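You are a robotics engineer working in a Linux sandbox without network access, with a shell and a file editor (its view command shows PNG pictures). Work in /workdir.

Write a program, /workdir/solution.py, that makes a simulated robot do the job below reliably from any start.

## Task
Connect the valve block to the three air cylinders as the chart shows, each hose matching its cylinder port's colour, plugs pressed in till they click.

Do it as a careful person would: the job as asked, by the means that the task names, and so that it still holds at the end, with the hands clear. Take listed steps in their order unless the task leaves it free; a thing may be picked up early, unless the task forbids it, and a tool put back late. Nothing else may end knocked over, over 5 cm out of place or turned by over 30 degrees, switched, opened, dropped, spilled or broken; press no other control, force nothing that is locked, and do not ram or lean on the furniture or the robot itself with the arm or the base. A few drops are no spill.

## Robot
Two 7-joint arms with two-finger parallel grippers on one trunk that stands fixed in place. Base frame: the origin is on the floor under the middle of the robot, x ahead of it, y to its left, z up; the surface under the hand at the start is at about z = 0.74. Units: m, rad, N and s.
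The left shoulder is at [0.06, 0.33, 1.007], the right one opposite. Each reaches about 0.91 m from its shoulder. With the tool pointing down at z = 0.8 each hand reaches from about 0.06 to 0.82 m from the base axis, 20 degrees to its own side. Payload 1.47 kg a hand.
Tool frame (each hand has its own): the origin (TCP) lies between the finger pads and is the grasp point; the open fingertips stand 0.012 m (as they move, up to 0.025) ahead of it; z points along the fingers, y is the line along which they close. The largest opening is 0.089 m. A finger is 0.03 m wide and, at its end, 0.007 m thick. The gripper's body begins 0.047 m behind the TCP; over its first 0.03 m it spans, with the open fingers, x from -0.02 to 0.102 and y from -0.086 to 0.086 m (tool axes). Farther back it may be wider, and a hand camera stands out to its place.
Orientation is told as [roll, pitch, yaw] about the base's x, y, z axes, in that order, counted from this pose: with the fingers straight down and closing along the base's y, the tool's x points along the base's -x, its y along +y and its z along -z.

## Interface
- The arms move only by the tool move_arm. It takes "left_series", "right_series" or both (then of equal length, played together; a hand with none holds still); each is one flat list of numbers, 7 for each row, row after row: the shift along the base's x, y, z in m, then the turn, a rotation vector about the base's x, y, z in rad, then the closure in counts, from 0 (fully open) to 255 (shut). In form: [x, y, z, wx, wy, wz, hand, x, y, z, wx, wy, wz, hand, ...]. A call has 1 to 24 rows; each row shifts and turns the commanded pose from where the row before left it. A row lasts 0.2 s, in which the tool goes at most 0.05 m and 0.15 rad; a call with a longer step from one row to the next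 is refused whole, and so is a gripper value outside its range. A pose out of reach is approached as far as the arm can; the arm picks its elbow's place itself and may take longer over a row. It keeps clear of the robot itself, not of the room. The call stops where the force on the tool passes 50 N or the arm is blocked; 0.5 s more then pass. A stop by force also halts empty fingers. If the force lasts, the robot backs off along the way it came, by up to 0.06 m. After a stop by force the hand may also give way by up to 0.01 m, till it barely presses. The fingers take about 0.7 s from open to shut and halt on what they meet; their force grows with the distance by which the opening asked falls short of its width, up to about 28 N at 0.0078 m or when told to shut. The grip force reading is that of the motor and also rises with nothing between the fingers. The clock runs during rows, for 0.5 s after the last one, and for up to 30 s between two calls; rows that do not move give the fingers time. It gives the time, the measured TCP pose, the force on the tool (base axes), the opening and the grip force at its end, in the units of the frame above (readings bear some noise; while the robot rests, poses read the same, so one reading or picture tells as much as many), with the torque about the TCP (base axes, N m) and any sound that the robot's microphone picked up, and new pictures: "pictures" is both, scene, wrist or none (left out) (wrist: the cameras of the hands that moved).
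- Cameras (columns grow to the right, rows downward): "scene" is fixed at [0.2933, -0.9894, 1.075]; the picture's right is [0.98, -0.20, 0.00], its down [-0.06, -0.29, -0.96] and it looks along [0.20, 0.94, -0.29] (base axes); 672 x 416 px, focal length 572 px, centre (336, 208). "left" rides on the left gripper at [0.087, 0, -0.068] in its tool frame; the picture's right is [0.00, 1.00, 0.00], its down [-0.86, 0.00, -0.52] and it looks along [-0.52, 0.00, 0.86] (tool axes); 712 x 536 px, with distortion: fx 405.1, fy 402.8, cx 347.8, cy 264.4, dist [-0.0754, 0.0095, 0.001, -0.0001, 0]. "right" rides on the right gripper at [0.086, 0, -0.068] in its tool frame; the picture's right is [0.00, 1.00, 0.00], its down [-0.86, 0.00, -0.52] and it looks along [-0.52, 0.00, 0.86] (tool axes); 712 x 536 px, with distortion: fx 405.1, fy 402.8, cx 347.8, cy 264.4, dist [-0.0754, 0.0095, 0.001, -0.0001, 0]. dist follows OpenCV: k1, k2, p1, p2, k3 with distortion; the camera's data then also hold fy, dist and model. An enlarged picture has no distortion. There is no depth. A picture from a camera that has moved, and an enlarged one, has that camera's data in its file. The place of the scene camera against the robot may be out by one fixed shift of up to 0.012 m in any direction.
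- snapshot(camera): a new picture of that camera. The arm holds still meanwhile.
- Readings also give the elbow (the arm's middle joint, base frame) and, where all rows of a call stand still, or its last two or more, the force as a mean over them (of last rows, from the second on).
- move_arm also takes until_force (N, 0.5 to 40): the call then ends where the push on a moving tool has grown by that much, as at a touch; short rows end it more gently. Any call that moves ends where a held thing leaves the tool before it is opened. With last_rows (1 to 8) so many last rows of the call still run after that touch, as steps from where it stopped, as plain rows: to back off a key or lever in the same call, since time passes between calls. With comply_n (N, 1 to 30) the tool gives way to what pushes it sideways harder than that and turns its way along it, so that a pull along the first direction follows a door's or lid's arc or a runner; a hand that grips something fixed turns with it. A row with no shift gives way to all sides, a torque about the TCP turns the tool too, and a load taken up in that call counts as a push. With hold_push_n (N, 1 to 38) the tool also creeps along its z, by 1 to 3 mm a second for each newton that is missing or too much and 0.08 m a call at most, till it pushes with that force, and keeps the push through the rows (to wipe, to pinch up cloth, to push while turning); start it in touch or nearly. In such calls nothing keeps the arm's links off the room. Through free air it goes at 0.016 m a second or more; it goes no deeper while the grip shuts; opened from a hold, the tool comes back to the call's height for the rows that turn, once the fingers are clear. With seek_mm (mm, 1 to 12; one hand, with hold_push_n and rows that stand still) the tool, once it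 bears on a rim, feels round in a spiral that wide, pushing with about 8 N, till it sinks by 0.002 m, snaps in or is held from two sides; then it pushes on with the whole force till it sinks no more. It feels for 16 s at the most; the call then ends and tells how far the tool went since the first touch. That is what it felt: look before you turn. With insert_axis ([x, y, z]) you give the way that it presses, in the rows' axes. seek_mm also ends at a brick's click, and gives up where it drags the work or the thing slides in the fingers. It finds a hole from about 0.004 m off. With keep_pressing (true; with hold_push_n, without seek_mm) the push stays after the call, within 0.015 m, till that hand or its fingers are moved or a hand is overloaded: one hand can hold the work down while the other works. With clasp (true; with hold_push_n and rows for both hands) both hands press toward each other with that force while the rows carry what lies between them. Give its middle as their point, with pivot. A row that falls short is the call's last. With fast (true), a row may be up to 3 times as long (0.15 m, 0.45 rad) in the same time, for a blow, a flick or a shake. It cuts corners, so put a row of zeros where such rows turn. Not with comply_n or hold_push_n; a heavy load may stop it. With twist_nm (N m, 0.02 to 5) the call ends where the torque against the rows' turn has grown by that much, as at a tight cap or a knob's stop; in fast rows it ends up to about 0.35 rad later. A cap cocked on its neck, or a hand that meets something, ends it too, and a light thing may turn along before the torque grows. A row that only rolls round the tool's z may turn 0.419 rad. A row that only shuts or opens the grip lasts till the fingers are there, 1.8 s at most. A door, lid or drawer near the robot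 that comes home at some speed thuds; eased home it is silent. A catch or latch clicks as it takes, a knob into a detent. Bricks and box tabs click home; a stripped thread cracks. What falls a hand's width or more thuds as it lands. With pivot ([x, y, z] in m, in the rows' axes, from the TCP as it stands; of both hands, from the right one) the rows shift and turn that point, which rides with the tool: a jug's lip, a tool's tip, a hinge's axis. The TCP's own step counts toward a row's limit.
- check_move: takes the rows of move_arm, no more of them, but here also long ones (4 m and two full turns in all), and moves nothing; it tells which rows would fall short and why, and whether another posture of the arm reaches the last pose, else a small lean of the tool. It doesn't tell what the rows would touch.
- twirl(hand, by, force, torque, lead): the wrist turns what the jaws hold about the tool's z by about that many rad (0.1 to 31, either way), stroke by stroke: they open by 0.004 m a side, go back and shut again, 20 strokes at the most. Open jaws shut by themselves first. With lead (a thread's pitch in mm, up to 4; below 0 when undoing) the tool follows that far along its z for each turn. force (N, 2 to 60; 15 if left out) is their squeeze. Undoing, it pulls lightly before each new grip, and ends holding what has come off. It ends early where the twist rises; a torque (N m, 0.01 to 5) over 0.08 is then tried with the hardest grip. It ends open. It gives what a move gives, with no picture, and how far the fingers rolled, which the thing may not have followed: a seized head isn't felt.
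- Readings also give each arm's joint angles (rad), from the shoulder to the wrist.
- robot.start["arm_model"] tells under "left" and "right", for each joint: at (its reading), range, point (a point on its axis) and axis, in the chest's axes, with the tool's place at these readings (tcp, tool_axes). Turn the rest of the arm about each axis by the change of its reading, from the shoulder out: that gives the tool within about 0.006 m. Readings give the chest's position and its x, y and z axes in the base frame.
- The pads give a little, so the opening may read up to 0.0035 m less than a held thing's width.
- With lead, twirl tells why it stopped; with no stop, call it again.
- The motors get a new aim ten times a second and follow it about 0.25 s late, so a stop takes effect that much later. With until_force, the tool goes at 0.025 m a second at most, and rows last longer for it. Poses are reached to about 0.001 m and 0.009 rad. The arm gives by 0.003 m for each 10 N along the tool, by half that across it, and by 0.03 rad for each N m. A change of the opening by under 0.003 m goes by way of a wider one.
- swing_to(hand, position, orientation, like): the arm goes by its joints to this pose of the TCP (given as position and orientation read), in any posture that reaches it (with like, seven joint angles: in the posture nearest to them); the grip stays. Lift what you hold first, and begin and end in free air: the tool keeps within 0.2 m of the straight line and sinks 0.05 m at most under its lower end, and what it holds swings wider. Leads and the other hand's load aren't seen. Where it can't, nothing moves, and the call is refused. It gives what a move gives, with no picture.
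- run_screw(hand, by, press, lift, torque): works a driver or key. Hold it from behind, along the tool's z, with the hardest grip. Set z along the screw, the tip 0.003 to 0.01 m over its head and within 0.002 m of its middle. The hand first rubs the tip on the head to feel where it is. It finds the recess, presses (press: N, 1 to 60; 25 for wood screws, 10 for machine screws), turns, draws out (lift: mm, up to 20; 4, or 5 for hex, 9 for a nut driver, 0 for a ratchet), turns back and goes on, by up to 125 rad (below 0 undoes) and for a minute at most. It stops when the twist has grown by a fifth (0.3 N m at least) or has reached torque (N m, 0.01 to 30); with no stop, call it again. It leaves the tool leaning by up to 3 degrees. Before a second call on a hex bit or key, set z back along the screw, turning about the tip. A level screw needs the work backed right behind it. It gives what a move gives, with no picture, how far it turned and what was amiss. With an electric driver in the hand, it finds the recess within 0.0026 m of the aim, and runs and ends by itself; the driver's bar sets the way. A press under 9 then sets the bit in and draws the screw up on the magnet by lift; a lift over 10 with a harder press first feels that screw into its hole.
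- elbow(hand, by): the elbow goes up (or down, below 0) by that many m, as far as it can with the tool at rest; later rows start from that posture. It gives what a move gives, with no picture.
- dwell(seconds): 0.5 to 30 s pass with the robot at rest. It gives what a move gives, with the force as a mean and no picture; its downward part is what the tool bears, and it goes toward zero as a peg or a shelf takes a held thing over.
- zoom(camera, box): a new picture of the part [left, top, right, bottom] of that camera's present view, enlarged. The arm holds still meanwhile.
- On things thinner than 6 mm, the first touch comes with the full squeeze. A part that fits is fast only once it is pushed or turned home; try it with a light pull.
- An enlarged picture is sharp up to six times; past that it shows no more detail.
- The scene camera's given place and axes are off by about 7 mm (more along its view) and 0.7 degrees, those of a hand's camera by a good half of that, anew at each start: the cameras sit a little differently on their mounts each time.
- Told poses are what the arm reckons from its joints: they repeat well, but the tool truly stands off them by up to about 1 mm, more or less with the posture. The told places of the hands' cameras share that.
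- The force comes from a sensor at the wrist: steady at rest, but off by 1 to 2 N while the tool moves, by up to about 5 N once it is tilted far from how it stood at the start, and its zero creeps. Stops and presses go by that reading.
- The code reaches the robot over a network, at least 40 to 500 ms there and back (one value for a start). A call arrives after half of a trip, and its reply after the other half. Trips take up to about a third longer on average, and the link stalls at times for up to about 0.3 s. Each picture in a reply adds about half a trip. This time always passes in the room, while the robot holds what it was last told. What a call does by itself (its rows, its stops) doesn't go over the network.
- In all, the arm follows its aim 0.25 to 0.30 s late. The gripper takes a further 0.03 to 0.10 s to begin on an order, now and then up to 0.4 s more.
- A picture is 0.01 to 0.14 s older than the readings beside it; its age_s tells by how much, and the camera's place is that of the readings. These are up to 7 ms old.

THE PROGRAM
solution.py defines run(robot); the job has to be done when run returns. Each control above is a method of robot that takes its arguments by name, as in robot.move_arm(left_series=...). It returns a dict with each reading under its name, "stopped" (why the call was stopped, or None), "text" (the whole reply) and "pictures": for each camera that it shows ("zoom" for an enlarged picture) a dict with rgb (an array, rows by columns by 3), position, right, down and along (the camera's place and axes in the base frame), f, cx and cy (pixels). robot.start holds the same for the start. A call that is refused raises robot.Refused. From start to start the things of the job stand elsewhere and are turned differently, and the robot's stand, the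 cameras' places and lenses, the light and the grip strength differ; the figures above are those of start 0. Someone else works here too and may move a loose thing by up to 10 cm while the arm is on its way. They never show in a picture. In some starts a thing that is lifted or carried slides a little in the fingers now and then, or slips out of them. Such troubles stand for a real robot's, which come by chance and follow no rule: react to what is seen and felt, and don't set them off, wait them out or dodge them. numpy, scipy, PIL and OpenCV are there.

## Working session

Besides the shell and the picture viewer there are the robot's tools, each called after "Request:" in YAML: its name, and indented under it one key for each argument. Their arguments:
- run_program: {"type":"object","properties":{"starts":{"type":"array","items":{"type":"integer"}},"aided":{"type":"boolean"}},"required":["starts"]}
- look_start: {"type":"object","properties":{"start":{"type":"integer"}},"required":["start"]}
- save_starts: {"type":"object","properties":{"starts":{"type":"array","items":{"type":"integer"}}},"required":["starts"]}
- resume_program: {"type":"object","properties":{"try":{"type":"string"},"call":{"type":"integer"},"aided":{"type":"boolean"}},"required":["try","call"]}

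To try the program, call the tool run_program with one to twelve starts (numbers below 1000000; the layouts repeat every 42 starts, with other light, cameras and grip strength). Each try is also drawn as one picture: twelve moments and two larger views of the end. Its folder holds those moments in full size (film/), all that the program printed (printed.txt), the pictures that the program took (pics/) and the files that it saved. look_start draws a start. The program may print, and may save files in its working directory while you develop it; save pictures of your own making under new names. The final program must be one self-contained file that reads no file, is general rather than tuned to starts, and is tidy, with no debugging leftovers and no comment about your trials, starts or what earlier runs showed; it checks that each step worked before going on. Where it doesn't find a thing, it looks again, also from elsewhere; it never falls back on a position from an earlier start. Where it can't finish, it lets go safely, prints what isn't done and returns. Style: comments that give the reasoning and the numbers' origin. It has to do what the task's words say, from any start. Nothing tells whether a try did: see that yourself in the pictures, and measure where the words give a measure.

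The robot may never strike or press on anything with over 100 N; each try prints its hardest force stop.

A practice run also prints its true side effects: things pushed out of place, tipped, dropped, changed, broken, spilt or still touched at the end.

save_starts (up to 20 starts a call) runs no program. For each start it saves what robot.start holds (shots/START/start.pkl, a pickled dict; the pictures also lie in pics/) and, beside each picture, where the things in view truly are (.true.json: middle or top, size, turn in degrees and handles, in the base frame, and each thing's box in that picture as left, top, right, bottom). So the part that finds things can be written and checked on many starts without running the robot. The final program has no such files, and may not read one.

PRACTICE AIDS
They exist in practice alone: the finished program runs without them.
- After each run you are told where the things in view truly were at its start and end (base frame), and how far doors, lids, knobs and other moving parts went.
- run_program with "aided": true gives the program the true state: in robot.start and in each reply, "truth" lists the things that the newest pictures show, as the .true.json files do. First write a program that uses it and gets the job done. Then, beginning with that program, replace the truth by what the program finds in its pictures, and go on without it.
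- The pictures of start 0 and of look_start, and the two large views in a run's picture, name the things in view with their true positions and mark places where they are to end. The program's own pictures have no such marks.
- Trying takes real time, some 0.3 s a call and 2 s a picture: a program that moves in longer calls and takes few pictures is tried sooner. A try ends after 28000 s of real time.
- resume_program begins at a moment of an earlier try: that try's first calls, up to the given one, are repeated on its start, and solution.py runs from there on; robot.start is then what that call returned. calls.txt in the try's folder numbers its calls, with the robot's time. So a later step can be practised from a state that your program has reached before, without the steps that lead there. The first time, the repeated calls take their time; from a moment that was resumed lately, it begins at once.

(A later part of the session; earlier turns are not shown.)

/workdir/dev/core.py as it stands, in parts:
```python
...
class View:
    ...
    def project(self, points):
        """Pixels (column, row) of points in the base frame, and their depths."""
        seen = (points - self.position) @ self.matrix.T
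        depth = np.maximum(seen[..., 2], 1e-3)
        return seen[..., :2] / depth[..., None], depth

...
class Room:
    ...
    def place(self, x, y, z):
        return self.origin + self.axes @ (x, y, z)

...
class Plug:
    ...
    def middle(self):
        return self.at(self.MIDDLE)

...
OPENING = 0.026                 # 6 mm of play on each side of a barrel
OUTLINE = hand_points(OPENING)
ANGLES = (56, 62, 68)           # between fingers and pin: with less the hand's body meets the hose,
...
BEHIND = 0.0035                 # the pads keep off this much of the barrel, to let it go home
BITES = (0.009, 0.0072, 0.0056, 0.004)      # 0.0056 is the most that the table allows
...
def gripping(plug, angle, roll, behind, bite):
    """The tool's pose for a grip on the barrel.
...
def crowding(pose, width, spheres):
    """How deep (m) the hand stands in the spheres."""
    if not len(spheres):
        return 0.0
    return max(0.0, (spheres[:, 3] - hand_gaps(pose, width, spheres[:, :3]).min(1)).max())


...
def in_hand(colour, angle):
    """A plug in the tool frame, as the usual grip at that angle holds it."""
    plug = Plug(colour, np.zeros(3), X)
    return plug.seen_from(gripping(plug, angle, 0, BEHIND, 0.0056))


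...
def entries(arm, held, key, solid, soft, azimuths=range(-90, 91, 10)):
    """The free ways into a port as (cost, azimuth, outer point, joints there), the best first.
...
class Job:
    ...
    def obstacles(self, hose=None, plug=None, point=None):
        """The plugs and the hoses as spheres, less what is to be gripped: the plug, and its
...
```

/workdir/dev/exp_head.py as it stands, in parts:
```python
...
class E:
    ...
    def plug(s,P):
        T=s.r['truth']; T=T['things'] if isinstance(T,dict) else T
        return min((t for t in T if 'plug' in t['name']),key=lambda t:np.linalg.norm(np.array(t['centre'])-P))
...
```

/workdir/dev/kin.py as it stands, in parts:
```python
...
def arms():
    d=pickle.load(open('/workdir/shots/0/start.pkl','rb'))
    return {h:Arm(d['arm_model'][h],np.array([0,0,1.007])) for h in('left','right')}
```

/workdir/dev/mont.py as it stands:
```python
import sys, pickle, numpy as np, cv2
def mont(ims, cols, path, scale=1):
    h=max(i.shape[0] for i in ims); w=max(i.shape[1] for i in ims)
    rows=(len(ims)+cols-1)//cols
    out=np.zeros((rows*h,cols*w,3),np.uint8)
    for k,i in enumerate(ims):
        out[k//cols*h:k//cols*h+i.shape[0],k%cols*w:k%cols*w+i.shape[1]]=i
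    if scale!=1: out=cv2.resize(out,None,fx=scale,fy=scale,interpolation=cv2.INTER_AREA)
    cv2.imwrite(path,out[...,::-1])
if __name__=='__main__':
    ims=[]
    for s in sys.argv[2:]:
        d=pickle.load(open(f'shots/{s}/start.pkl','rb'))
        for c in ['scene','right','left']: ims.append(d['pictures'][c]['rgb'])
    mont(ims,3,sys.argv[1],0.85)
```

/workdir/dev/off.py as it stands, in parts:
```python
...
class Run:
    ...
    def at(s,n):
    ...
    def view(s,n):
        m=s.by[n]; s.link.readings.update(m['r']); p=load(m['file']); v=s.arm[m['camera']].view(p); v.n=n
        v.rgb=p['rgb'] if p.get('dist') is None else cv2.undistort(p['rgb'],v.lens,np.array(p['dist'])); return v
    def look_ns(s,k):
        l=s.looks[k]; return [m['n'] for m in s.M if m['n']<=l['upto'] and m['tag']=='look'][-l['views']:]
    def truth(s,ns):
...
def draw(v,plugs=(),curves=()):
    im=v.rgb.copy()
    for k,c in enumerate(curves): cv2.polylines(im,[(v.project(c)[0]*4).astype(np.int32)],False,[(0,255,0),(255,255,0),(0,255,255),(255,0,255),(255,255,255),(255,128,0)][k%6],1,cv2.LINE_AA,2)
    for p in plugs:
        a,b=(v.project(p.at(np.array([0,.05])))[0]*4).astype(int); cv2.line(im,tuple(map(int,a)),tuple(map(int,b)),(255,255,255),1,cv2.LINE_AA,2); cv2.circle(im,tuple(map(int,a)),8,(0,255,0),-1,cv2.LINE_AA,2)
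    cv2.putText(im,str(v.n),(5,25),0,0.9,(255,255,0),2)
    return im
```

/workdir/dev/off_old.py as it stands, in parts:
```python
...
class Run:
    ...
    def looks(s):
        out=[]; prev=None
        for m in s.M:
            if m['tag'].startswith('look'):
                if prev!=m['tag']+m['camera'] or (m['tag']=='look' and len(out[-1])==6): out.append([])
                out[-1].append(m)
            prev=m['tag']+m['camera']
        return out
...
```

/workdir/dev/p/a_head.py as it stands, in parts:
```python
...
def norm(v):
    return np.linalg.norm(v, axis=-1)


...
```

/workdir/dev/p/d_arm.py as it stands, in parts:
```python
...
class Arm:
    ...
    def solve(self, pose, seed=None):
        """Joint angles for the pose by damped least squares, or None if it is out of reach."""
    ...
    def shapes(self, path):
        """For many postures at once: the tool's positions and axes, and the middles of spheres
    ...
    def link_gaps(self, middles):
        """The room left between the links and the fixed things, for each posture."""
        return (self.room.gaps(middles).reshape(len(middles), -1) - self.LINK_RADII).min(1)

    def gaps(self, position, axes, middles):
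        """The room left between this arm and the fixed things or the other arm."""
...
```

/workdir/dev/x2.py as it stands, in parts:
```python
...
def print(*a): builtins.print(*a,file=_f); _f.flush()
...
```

View /workdir/view/a.png

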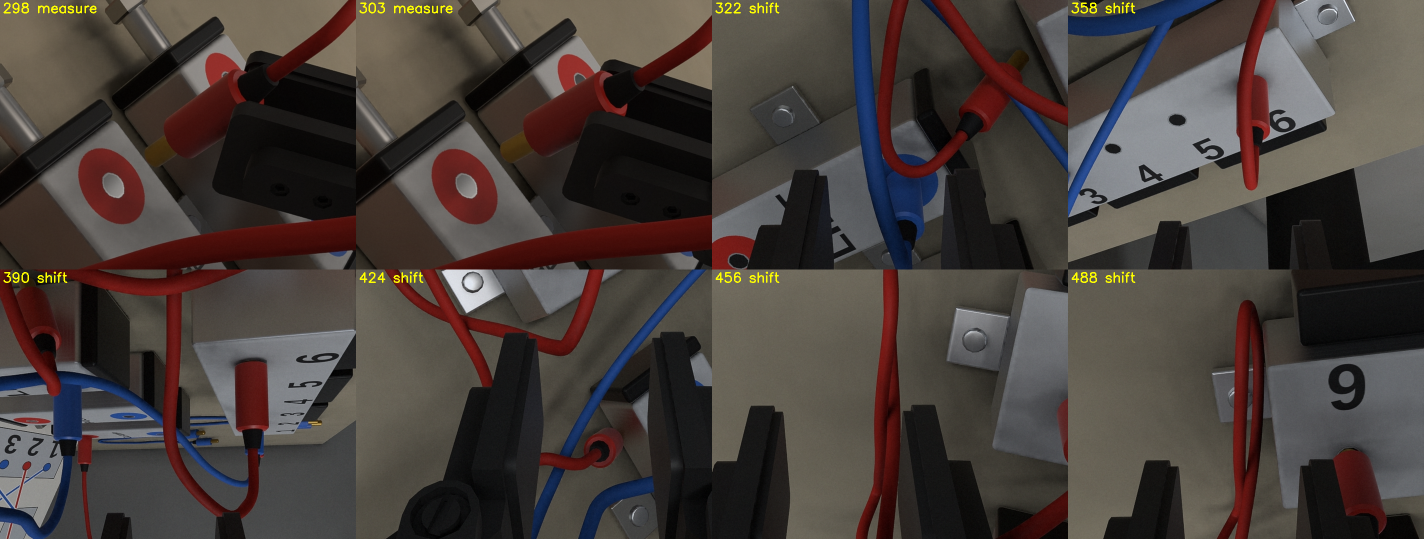

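```bash
cd /workdir/dev; cat > t18.py <<'E'
from off import *
import collections
def why(arm, plug, angles, behind, bites, solid, soft):
    C=collections.Counter()
    solid, soft = (s[norm(s[:, :3] - plug.tip) < 0.3] for s in (solid, soft)); both=np.concatenate([solid, soft])
    for angle, roll in itertools.product(angles, range(-180, 180, 15)):
        for bite in bites:
            pose = position, axes = gripping(plug, angle, roll, behind, bite)
            if axes[2, 2] < -0.45 and arm.room.gaps(position + OUTLINE @ axes.T).min() > 0.001: break
        else:
            if axes[2,2]<-0.45 and abs(roll)<20: C['fixed',angle,roll]+=1
            continue
        above = [(position + height * Z, axes) for height in (0, 0.012, 0.025, 0.05)]
        if any(crowding(p, OPENING, solid) > 0.001 for p in above): C['solid',angle,roll]+=1; continue
        if any(arm.room.gaps(p + OUTLINE @ axes.T).min() < 0.001 for p, _ in above[1:]): C['above',angle,roll]+=1; continue
        local = np.abs((both[:, :3] - position) @ axes - (0, 0, 0.004)) - (.015, OPENING / 2, .021)
        if (both[:, 3] - local.max(1)).max(initial=0) > 0.001: C['between',angle,roll]+=1; continue
        joints = arm.solve(pose); high = None if joints is None else arm.solve(above[-1], joints)
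        if high is None: C['ik',angle,roll]+=1; continue
        if arm.link_gaps(arm.shapes([joints, high])[2]).min() < 0.005: C['links',angle,roll]+=1; continue
        C['ok',angle,roll,bite,round(60 * crowding(pose, OPENING, soft)+ 200 * crowding(pose, OPENING, soft[norm(soft[:, :3] - position) < 0.04]),1)]+=1
    return list(C)
for run,n,key,c in [('017_start0',98,('red',0),'red'),('017_start9',465,('valve',4),'red'),('017_start9',489,('valve',4),'red'),('017_start9',512,('valve',4),'red'),('017_start9',568,('blue',0),'blue'),('017_start15',340,('blue',2),'blue'),('017_start21',126,('valve',2),'blue'),('017_start21',199,('blue',2),'blue'),('017_start5',389,('blue',1),'blue')]:
    r=Run(run); j=r.at(n); arm=j.arms[c]
    H=[h for h in j.hoses[c] if len(h.ports)==1] or [h for h in j.hoses[c] if not h.ports]
    print(run,n,'angles',[a for a in ANGLES if entries(arm,in_hand(c,a),key,*j.obstacles(H[0]))])
    for h in H:
        for p in h.plugs:
            if not p.port: print('  ',np.round(r.room.local(p.middle()),3),np.round(p.way,2),why(arm,p,ANGLES,BEHIND,BITES,*j.obstacles(h,p,p.at(.04))))
P=[]
for s in (0,3,5,9,15,21):
    r=Run(f'017_start{s}')
    for l in r.looks:
        for h in l['hoses']:
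            if sum(bool(p[3]) for p in h['plugs'])==2: c=r.room.local(np.array(h['course'])); P.append(np.r_[c.min(0),c.max(0)])
print(np.percentile(P,[0,5,25,50,75,95,100],axis=0))
E
python3 t18.py
```

```text
017_start0 98 angles [56, 62, 68]
   [ 0.008 -0.169  0.747] [-0.46 -0.89 -0.  ] [('fixed', 56, -15), ('fixed', 56, 0), ('fixed', 56, 15), ('fixed', 62, -15), ('fixed', 62, 0), ('fixed', 62, 15), ('fixed', 68, -15), ('fixed', 68, 0), ('fixed', 68, 15)]
017_start9 465 angles [56, 62, 68]
   [ 0.115 -0.222  0.747] [-0.64 -0.77 -0.  ] [('fixed', 56, -15), ('fixed', 56, 0), ('fixed', 56, 15), ('fixed', 62, -15), ('fixed', 62, 0), ('fixed', 62, 15), ('fixed', 68, -15), ('ik', 68, 0), ('fixed', 68, 15)]
017_start9 489 angles [56, 62, 68]
   [ 0.161 -0.297  0.747] [-0.23 -0.97 -0.  ] [('fixed', 56, -15), ('ik', 56, 0), ('fixed', 56, 15), ('fixed', 62, -15), ('ik', 62, 0), ('fixed', 62, 15), ('fixed', 68, -15), ('ik', 68, 0), ('fixed', 68, 15)]
017_start9 512 angles [56, 62, 68]
   [ 0.141 -0.273  0.747] [-0.4  -0.92 -0.  ] [('fixed', 56, -15), ('ik', 56, 0), ('fixed', 56, 15), ('fixed', 62, -15), ('ik', 62, 0), ('fixed', 62, 15), ('fixed', 68, -15), ('ik', 68, 0), ('fixed', 68, 15)]
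017_start9 568 angles [56, 62, 68]
   [0.131 0.179 0.747] [-0.92 -0.4   0.  ] [('fixed', 56, -15), ('ik', 56, 0), ('fixed', 56, 15), ('fixed', 62, -15), ('ik', 62, 0), ('fixed', 62, 15), ('fixed', 68, -15), ('ik', 68, 0), ('fixed', 68, 15)]
   [0.113 0.222 0.747] [-0.92 -0.4   0.  ] [('fixed', 56, -15), ('ik', 56, 0), ('fixed', 56, 15), ('fixed', 62, -15), ('ik', 62, 0), ('fixed', 62, 15), ('fixed', 68, -15), ('ik', 68, 0), ('fixed', 68, 15)]
017_start15 340 angles [56, 62, 68]
   [0.089 0.282 0.75 ] [ 0.3   0.92 -0.25] [('between', 56, -15), ('between', 56, 0), ('between', 56, 15), ('between', 62, -15), ('between', 62, 0), ('between', 62, 15), ('between', 68, -30), ('between', 68, -15), ('between', 68, 0), ('between', 68, 15), ('between', 68, 30)]
017_start21 126 angles [56, 62, 68]
   [-0.051  0.253  0.747] [-0.98  0.2  -0.  ] [('fixed', 56, -15), ('ok', 56, 0, 0.0056, 0.0), ('fixed', 56, 15), ('fixed', 62, -15), ('ok', 62, 0, 0.0056, 0.0), ('fixed', 62, 15), ('fixed', 68, -15), ('ok', 68, 0, 0.0056, 0.0), ('fixed', 68, 15)]
   [-0.042  0.299  0.747] [-0.98  0.21 -0.  ] [('fixed', 56, -15), ('ok', 56, 0, 0.0056, 0.0), ('fixed', 56, 15), ('fixed', 62, -15), ('ok', 62, 0, 0.0056, 0.0), ('fixed', 62, 15), ('fixed', 68, -15), ('ok', 68, 0, 0.0056, 0.0), ('fixed', 68, 15)]
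   [0.072 0.165 0.747] [-1.   -0.05 -0.  ] [('fixed', 56, -15), ('ik', 56, 0), ('fixed', 56, 15), ('fixed', 62, -15), ('ik', 62, 0), ('fixed', 62, 15), ('fixed', 68, -15), ('ik', 68, 0), ('fixed', 68, 15)]
   [0.07  0.213 0.747] [-1.   -0.06  0.  ] [('fixed', 56, -15), ('between', 56, 0), ('fixed', 56, 15), ('fixed', 62, -15), ('between', 62, 0), ('fixed', 62, 15), ('fixed', 68, -15), ('between', 68, 0), ('fixed', 68, 15)]
   [0.11  0.392 0.747] [-0.97 -0.23 -0.  ] [('fixed', 56, -15), ('ik', 56, 0), ('fixed', 56, 15), ('fixed', 62, -15), ('ik', 62, 0), ('fixed', 62, 15), ('fixed', 68, -15), ('ik', 68, 0), ('fixed', 68, 15)]
   [0.099 0.438 0.747] [-0.98 -0.22 -0.  ] [('fixed', 56, -15), ('ik', 56, 0), ('fixed', 56, 15), ('fixed', 62, -15), ('ik', 62, 0), ('fixed', 62, 15), ('fixed', 68, -15), ('ik', 68, 0), ('fixed', 68, 15)]
017_start21 199 angles [56, 62, 68]
   [-0.02   0.287  0.75 ] [-0.26  0.94 -0.21] [('solid', 56, -15), ('solid', 56, 0), ('solid', 56, 15), ('solid', 62, -15), ('solid', 62, 0), ('solid', 62, 15), ('solid', 68, -15), ('solid', 68, 0), ('solid', 68, 15)]
017_start5 389 angles [56, 62, 68]
   [0.052 0.339 0.747] [-0.28  0.96  0.  ] [('fixed', 56, -15), ('between', 56, 0), ('fixed', 56, 15), ('fixed', 62, -15), ('between', 62, 0), ('fixed', 62, 15), ('fixed', 68, -15), ('between', 68, 0), ('fixed', 68, 15)]
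[[-0.0294 -0.2083  0.7432  0.092  -0.063   0.8369]
 [-0.0004 -0.1978  0.7678  0.092   0.0055  0.8469]
 [-0.     -0.095   0.816   0.1097  0.0217  0.8574]
 [-0.     -0.0493  0.816   0.172   0.095   0.9505]
 [ 0.      0.0559  0.816   0.1723  0.0977  0.9647]
 [ 0.      0.063   0.816   0.173   0.1102  0.982 ]
 [ 0.      0.063   0.816   0.1854  0.1492  0.9832]]
```

```bash
cd /workdir/dev; cat > t19.py <<'E'
"t19.py run call: show the look that ended at that call"
from off import *
r=Run(sys.argv[1]); n=int(sys.argv[2]); k=[l['upto'] for l in r.looks].index(n); ns=r.look_ns(k); j=r.at(n); c=r.looks[k]['look']
V=[r.view(x) for x in ns]
for p in r.truth(ns): print(p.colour,np.round(r.room.local(p.at(.021)),3),p.raw['tilt'])
for h in j.hoses[c]: print([(p.port,np.round(r.room.local(p.middle()),3)) for p in h.plugs],h.margin)
ims=[]
for v in V:
    im=draw(v,[p for h in j.hoses[c] for p in h.plugs],[h.course for h in j.hoses[c]])
    u=v.project(r.room.place(0.08,0,0.82))[0].astype(int); u=np.clip(u,[200,170],[512,366]); im=im[u[1]-170:u[1]+170,u[0]-200:u[0]+200].copy(); cv2.putText(im,str(v.n),(5,25),0,0.9,(255,255,0),2); ims.append(im)
mont(ims[:12],4,'/workdir/view/a.png',1.0)
E
python3 t19.py 017_start3 326
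```

```text
blue [-0.023  0.238  0.747] 90
blue [-0.017  0.191  0.747] 90
red [0.    0.062 0.787] 1
red [0.172 0.094 0.787] 0
blue [0.055 0.312 0.747] 90
blue [0.045 0.261 0.747] 90
blue [ 0.078 -0.031  0.761] 13
blue [0.    0.02  0.789] 1
red [ 0.    -0.106  0.788] 1
red [ 0.057 -0.07   0.757] 43
[(('valve', 2), array([-0.   ,  0.021,  0.794]))] 3742.575891612005
[(None, array([0.061, 0.311, 0.747])), (None, array([0.051, 0.26 , 0.747]))] 37.07455369741095
[(None, array([-0.01 ,  0.193,  0.747])), (None, array([-0.017,  0.239,  0.747]))] 36.08562470860082
```

View /workdir/view/a.png

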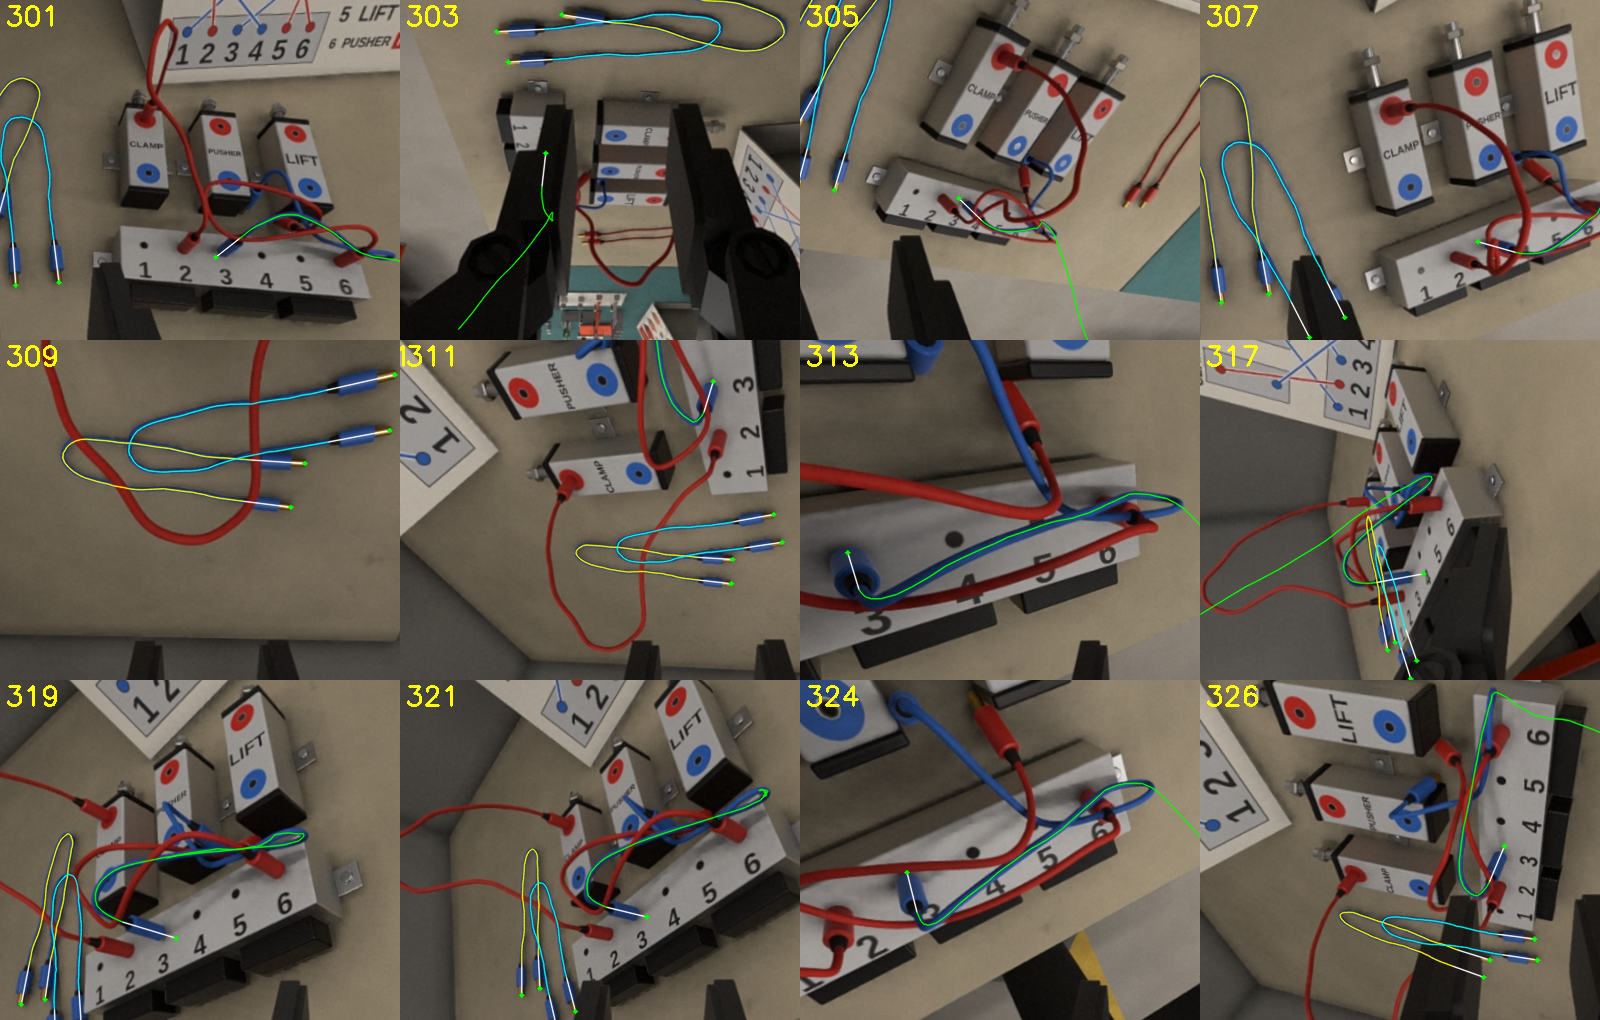

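```bash
cd /workdir/dev; wc -l p/*.py; cat mk.sh; cat p/a_head.py p/b_view.py p/c_room.py
```

```text
   71 p/a_head.py
  123 p/b_view.py
  134 p/c_room.py
  296 p/d_arm.py
  189 p/e_survey.py
  283 p/f_plugs.py
  151 p/g_plan.py
  513 p/h_job.py
 1760 total
#!/bin/bash
# mk.sh [LIMIT]: development build with logging
cd /workdir/dev; cat p/[a-h]_*.py > core.py; (cat core.py; echo; echo "LIMIT=${1:-70}"; cat log.py) > ../solution.py; python3 -m pyflakes core.py 2>/dev/null; python3 -c "import ast;ast.parse(open('/workdir/solution.py').read())"; wc -l core.py
"""Connect the valve block to the three air cylinders as the chart shows."""
import itertools
import re

import cv2
import numpy as np
from scipy import ndimage
from scipy.optimize import least_squares
from scipy.spatial.transform import Rotation

X, Y, Z = np.eye(3)
DOWN = np.diag([-1.0, 1.0, -1.0])   # the tool's axes at orientation [0, 0, 0]
COLOURS = ("red", "blue")
NO_SPHERES = np.zeros((0, 4))       # spheres are rows of middle and radius

# Sizes in m, measured by triangulation in the hand cameras' pictures.
TABLE = 0.74                        # from the task
PORT_Z = TABLE + 0.040              # the tops of the valve block and of the cylinders
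HOLE_R, RING_R = 0.004, 0.01375     # a port's hole, the coloured ring round a cylinder's port
PIN_R, PIN_L = 0.0035, 0.014        # a plug, from its tip backward: brass pin,
BARREL_R, BARREL_L = 0.007, 0.028   # coloured barrel
SLEEVE_L = 0.008                    # and black sleeve
HOSE_R, HOSE_L = 0.00225, 0.40       # the hose between two sleeves

# The ports in the fixture's frame: origin in the middle of the valve block's row of holes,
# x toward the cylinders, y to the left. Valve ports and cylinders are counted from the left.
PORTS = {("valve", k): (0.0, 0.105 - 0.042 * k) for k in range(6)}
PORTS.update({(colour, k): (x, 0.095 - 0.095 * k)
              for colour, x in (("blue", 0.092), ("red", 0.172)) for k in range(3)})


class Trouble(Exception):
    """A step did not work; the caller looks again and tries anew."""


class Refusal(Trouble):
    """The robot refused a call, so nothing has moved."""


def unit(v):
    v = np.asarray(v, float)
    return v / np.maximum(np.linalg.norm(v, axis=-1, keepdims=True), 1e-12)


def norm(v):
    return np.linalg.norm(v, axis=-1)


def turn(vector):
    """The rotation matrix of a rotation vector."""
    return cv2.Rodrigues(np.asarray(vector, float))[0]


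def about(axis, degrees):
    return turn(np.asarray(axis, float) * np.radians(degrees))


def turn_between(first, second):
    """The rotation vector that turns the first set of axes into the second."""
    return Rotation.from_matrix(second @ first.T).as_rotvec()


def leaning(azimuth, lean):
    """Tool axes: fingers leaning from straight down toward the azimuth, camera on that side."""
    return about(Z, azimuth) @ about(Y, -lean) @ about(Z, 180) @ DOWN


def corrected(pose, screws, zeros):
    """Where a pose on an arm's last link truly is if the joints' zeros are off by that much."""
    spin, shift = (zeros @ screws).reshape(2, 3)
    return pose[0] + np.cross(spin, pose[0]) + shift, turn(spin) @ pose[1]


# ---------------------------------------------------------------- pictures

class View:
    """A hand camera's picture, freed of distortion, with maps of its colours."""

    def __init__(self, picture, camera, tool_axes, screws, hands):
        self.camera, self.tool_axes, self.screws, self.hands = camera, tool_axes, screws, hands
        self.fields, self.screen = {}, None
        self.told = (np.array(picture["position"], float),
                     np.array([picture["right"], picture["down"], picture["along"]], float).T)
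        self.lens = np.array([[picture["f"], 0, picture["cx"]],
                              [0, picture.get("fy", picture["f"]), picture["cy"]], [0, 0, 1.0]])
        self.f = picture["f"]
        rgb = np.ascontiguousarray(picture["rgb"])
        if picture.get("dist") is not None:
            rgb = cv2.undistort(rgb, self.lens, np.array(picture["dist"], float))
        self.aim()
        self.paint(cv2.GaussianBlur(rgb.astype(np.float32), (0, 0), 0.6))

    def aim(self):
        """Correct the camera's told place by what is known of its errors."""
        shift, spin, zeros = np.split(self.camera.error, [3, 6])
        mounted = (self.told[0] + self.tool_axes @ shift, turn(self.tool_axes @ spin) @ self.told[1])
        self.position, self.axes = corrected(mounted, self.screws, zeros)
        self.matrix = self.lens @ self.axes.T

    def paint(self, rgb):
        """Maps that are about 1 on a colour, 0.5 on its edge and 0 on the table.

        They use the logarithms of red and blue over green, less those of the table, which
        cancels brightness and colour cast. Red lies near (1.2, 0), blue near (-0.7, 0.75),
        brass near (0.15, -0.9) and white near (-0.1, 0.2)."""
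        logs = np.log(rgb + 6)
        red, blue = logs[..., 0] - logs[..., 1], logs[..., 2] - logs[..., 1]
        if self.camera.cast is None:        # a camera's first picture shows mostly table
            self.camera.cast = np.median(red[:300]), np.median(blue[:300])
        red, blue = red - self.camera.cast[0], blue - self.camera.cast[1]
        self.light = rgb.max(2)
        maps = {"red": np.minimum(red / 0.8, 1.5 + blue / 0.7),
                "blue": np.minimum((blue - red) / 1.16, blue / 0.6),
                "brass": np.minimum(-blue / 0.66, 1.7 - red / 0.4)}
        maps["dark"] = 1.6 - 2.2 * self.light / (0.7 * np.median(self.light))
        self.maps = {name: np.clip(m, 0, 1).astype(np.float32) for name, m in maps.items()}

    def project(self, points):
        """Pixels (column, row) of points in the base frame, and their depths."""
        seen = (points - self.position) @ self.matrix.T
        depth = np.maximum(seen[..., 2], 1e-3)
        return seen[..., :2] / depth[..., None], depth

    def rays(self, pixels):
        pixels = np.asarray(pixels, float)
        ones = np.ones(pixels.shape[:-1] + (1,))
        return unit(np.concatenate([pixels, ones], -1) @ np.linalg.inv(self.matrix).T)

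    def at_height(self, pixels, z):
        rays = self.rays(pixels)
        return self.position + rays * ((z - self.position[2]) / rays[..., 2])[..., None]

    def sample(self, image, points, outside=0.0):
        pixels = self.project(points)[0]
        return ndimage.map_coordinates(image, [pixels[..., 1], pixels[..., 0]], order=1,
                                       cval=outside)

    def shade(self, room):
        """Note, for every second pixel, the depth at which a fixed thing or a hand is met."""
        rows, columns = self.light.shape
        rays = self.rays(np.indices((columns // 2 + 1, rows // 2 + 1)).T * 2)
        self.screen = room.reach(self.position, rays, self.hands) * (rays @ self.axes[:, 2])
        return self

    def inside(self, name, points):
        """How deep (m) the points appear inside that colour: below 0 outside, NaN if hidden."""
        if name not in self.fields:         # at twice the resolution, for fractions of a pixel
            mask = (cv2.resize(self.maps[name], None, fx=2, fy=2) > 0.5).astype(np.uint8)
            inner, outer = (cv2.distanceTransform(m, cv2.DIST_L2, 5) for m in (mask, 1 - mask))
            self.fields[name] = np.where(mask, inner - 0.5, 0.5 - np.minimum(outer, 1e4)) / 2
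        pixels, depth = self.project(points)
        framed = np.clip(pixels, 4, np.array(self.light.shape[::-1]) - 5)
        column, row = np.moveaxis((2 * framed + 1).astype(int), -1, 0)
        seen = (framed == pixels).all(-1) & (depth < self.screen[row // 4, column // 4] + 0.004)
        return np.where(seen, self.fields[name][row, column] * depth / self.f, np.nan)

    def flat(self, image, corner, column_step, row_step, size):
        """The image as it lies on a plane, given by a corner and the steps of one pixel."""
        warp = self.matrix @ np.array([column_step, row_step, corner - self.position]).T
        return cv2.warpPerspective(image, warp, size, flags=cv2.INTER_LINEAR | cv2.WARP_INVERSE_MAP)


class Camera:
    """What is learnt about one hand's camera during the job."""

    PLACE = np.array([0.087, 0, -0.068])    # in the tool frame, from the task
    SLANT = 31.0                            # degrees between its view and the tool's z
    LIFT = 11.0                             # aim this far above the middle, clear of the fingers

    def __init__(self):
        # Its mount's shift and turn in the tool's axes, then the zeros of the arm's joints.
        self.error, self.cast = np.zeros(13), None

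    @classmethod
    def pose(cls, eye, target, azimuth):
        """The tool's pose that shows the target from the eye, picture's top toward the azimuth."""
        along = unit(target - eye)
        tilt = turn(unit(np.cross(-Z, along)) * np.arccos(-along[2]))
        axes = tilt @ leaning(azimuth, cls.SLANT - cls.LIFT)
        return eye - axes @ cls.PLACE, axes

    @classmethod
    def slopes(cls, pose, points):
        """How far to the right and down the points lie per m of depth, and their depths."""
        x, y, z = (((points - pose[0]) @ pose[1] - cls.PLACE) @ about(Y, -cls.SLANT)).T
        z = np.maximum(z, 0.02)
        return y / z, -x / z, z

    @classmethod
    def shows(cls, pose, points):
        """Whether the points lie in the picture and outside the wedge that the fingers fill."""
        right, down, _ = cls.slopes(pose, points)
        return (np.abs(right) < 0.78) & (np.abs(down) < 0.58) & (
            (down < 0.05) | (np.abs(right) > 0.23 + 0.8 * down))


# ---------------------------------------------------------------- what the hands may not hit

def hand_boxes(width):
    """The hand as boxes (low corner, high corner) in the tool frame, at a small opening.

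    The fingers come first. Their sizes are the task's; the rest was measured in pictures of
    one hand taken by the other."""
    w = width / 2
    finger = [(-.015, .015, w, w + .007, -.017, .025),          # pad
              (-.008, .008, w, w + .0135, -.020, .016),         # its backing
              (-.015, .015, w, w + .020, -.050, -.016),         # links
              (-.007, .007, w, w + .051, -.075, -.035)]         # knuckle
    boxes = [b for f in finger for b in (f, f[:2] + (-f[3], -f[2]) + f[4:])]
    boxes += [(-.030, .030, -.052, .052, -.100, -.047),         # body
              (-.037, .037, -.052, .052, -.190, -.100),
              (-.056, -.030, -.016, .016, -.122, -.082),        # block on its back
              (.072, .107, -.013, .013, -.101, -.066),          # camera
              (.035, .080, -.006, .006, -.130, -.087)]          # and its stalk
    return np.array(boxes).reshape(-1, 3, 2).transpose(0, 2, 1)


def hand_points(width):
    """Points along the edges of the hand's boxes."""
    points = []
    for low, high in hand_boxes(width):
        counts = np.ceil((high - low) / 0.012).astype(int)
        index = np.indices(counts + 1).reshape(3, -1).T
        on_edge = ((index == 0) | (index == counts)).sum(1) >= 2
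        points.append(low + index[on_edge] / counts * (high - low))
    return np.concatenate(points)


def hand_gaps(pose, width, points):
    """Distances from points (rows) to the hand's boxes (columns), below 0 inside."""
    local = ((np.reshape(points, (-1, 3)) - pose[0]) @ pose[1])[:, None]
    boxes = hand_boxes(width)
    out = np.maximum(boxes[:, 0] - local, local - boxes[:, 1])
    return norm(np.maximum(out, 0)) + np.minimum(out.max(2), 0)


HAND_RADII = np.array([.03, .06, .055, .025])


def hand_spheres(position, axes):
    """The fingers, the body (twice) and the camera as spheres (HAND_RADII), for many poses."""
    middles = np.array([(0, 0, 0), (0, 0, -.07), (0, 0, -.13), (.087, 0, -.085)])
    return position[:, None] + middles @ axes.transpose(0, 2, 1)


def box_planes(low, high, origin, axes):
    """The outward normals and the offsets of a box's six faces."""
    normals = np.concatenate([axes.T, -axes.T])
    return normals, normals @ origin + np.concatenate([high, -np.array(low)])


class Room:
    """The fixed things, each as a solid bounded by six planes."""

    def __init__(self):
        self.hoses = np.zeros((0, 3))       # points on the hoses that stand up from the table
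        self.posts = np.zeros((0, 3))       # the tops of the plugs that stand in ports
        self.clear()

    def clear(self):
        self.normals, self.offsets = np.zeros((0, 6, 3)), np.zeros((0, 6))
        self.origin, self.axes, self.ports = np.zeros(3), np.eye(3), {}
        self.add_box((0.2, -2, 0), (2, 2, TABLE))

    def add(self, normals, offsets):
        self.normals = np.concatenate([self.normals, [normals]])
        self.offsets = np.concatenate([self.offsets, [offsets]])

    def add_box(self, low, high):
        self.add(*box_planes(low, high, self.origin, self.axes))

    def add_fixture(self, x, y, yaw):
        """Valve block, cylinders and what stands round the table, measured from the valve row."""
        self.origin, self.axes = np.array([x, y, 0.0]), turn(yaw * Z)
        self.ports = {key: self.place(x, y, PORT_Z) for key, (x, y) in PORTS.items()}
        self.add_box((-.033, -.126, 0), (.024, .126, PORT_Z))
        self.add_box((-.058, -.112, 0), (0, .112, PORT_Z - .004))        # solenoids
        self.add_box((-.018, -.151, 0), (.010, .151, TABLE + .005))      # screw tabs
        for y in (-.095, 0, .095):
            self.add_box((.062, y - .024, 0), (.197, y + .024, PORT_Z + .001))
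            self.add_box((.190, y - .010, 0), (.240, y + .010, PORT_Z - .010))   # piston rod
        self.add_box((.112, -.143, 0), (.146, .143, TABLE + .005))
        self.add_box((-2, .600, 0), (2, 2, 3))                           # walls
        self.add_box((.555, -2, 0), (2, 2, 3))
        self.add_box((-.135, -2, 0), (2, -.720, 1.0))                    # things on the next table

    def add_chart(self, corner, axes, width, height):
        """The leaning board with all that is behind it; axes: along, up and out of its face."""
        along, up, out = axes.T
        back, top = -unit(out * [1, 1, 0]), corner + height * up
        normals = np.array([out, along, -along, Z, back, -back])
        points = [corner, corner + width * along, corner, top, top + 0.05 * back, corner]
        self.add(normals, np.sum(normals * points, 1) + 0.005)

    def place(self, x, y, z):
        return self.origin + self.axes @ (x, y, z)

    def local(self, points):
        return (points - self.origin) @ self.axes

    def gaps(self, points):
        """Each point's distance from the nearest solid (a little short of it near edges)."""
        planes = np.reshape(points, (-1, 3)) @ self.normals.reshape(-1, 3).T - self.offsets.ravel()
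        return planes.reshape(len(planes), -1, 6).max(2).min(1)

    def reach(self, eye, rays, hands=()):
        """How far each ray runs from the eye before it meets one of the hands, which are given
        as (pose, opening), or a solid other than the table."""
        solids = list(zip(self.normals[1:], self.offsets[1:]))
        for pose, width in hands:
            solids += [box_planes(low - 0.001, high + 0.001, *pose) for low, high in hand_boxes(width)]
        flat = rays.reshape(-1, 3).T.astype(np.float32)
        reach = np.full(flat.shape[1], 9, np.float32)
        for normals, offsets in solids:
            slope = normals.astype(np.float32) @ flat + np.float32(1e-9)
            meets = (offsets - normals @ eye).astype(np.float32)[:, None] / slope
            enter = np.where(slope < 0, meets, -9).max(0)
            leave = np.where(slope > 0, meets, 9).min(0)
            reach = np.where((0 < enter) & (enter < leave), np.minimum(reach, enter), reach)
        return reach.reshape(rays.shape[:-1])

    def brushing(self, position, axes, middles):
        """For each of many poses, a cost per metre of way for brushing through standing hoses."""
        if not len(self.hoses):
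            return np.zeros(len(position))
        spheres = np.concatenate([hand_spheres(position, axes), middles[:, -3:]], 1)
        radii = np.append(HAND_RADII, [.06, .05, .05]) + 0.01
        return 200 * np.maximum(radii - norm(spheres[:, :, None] - self.hoses).min(2), 0).max(1)
```

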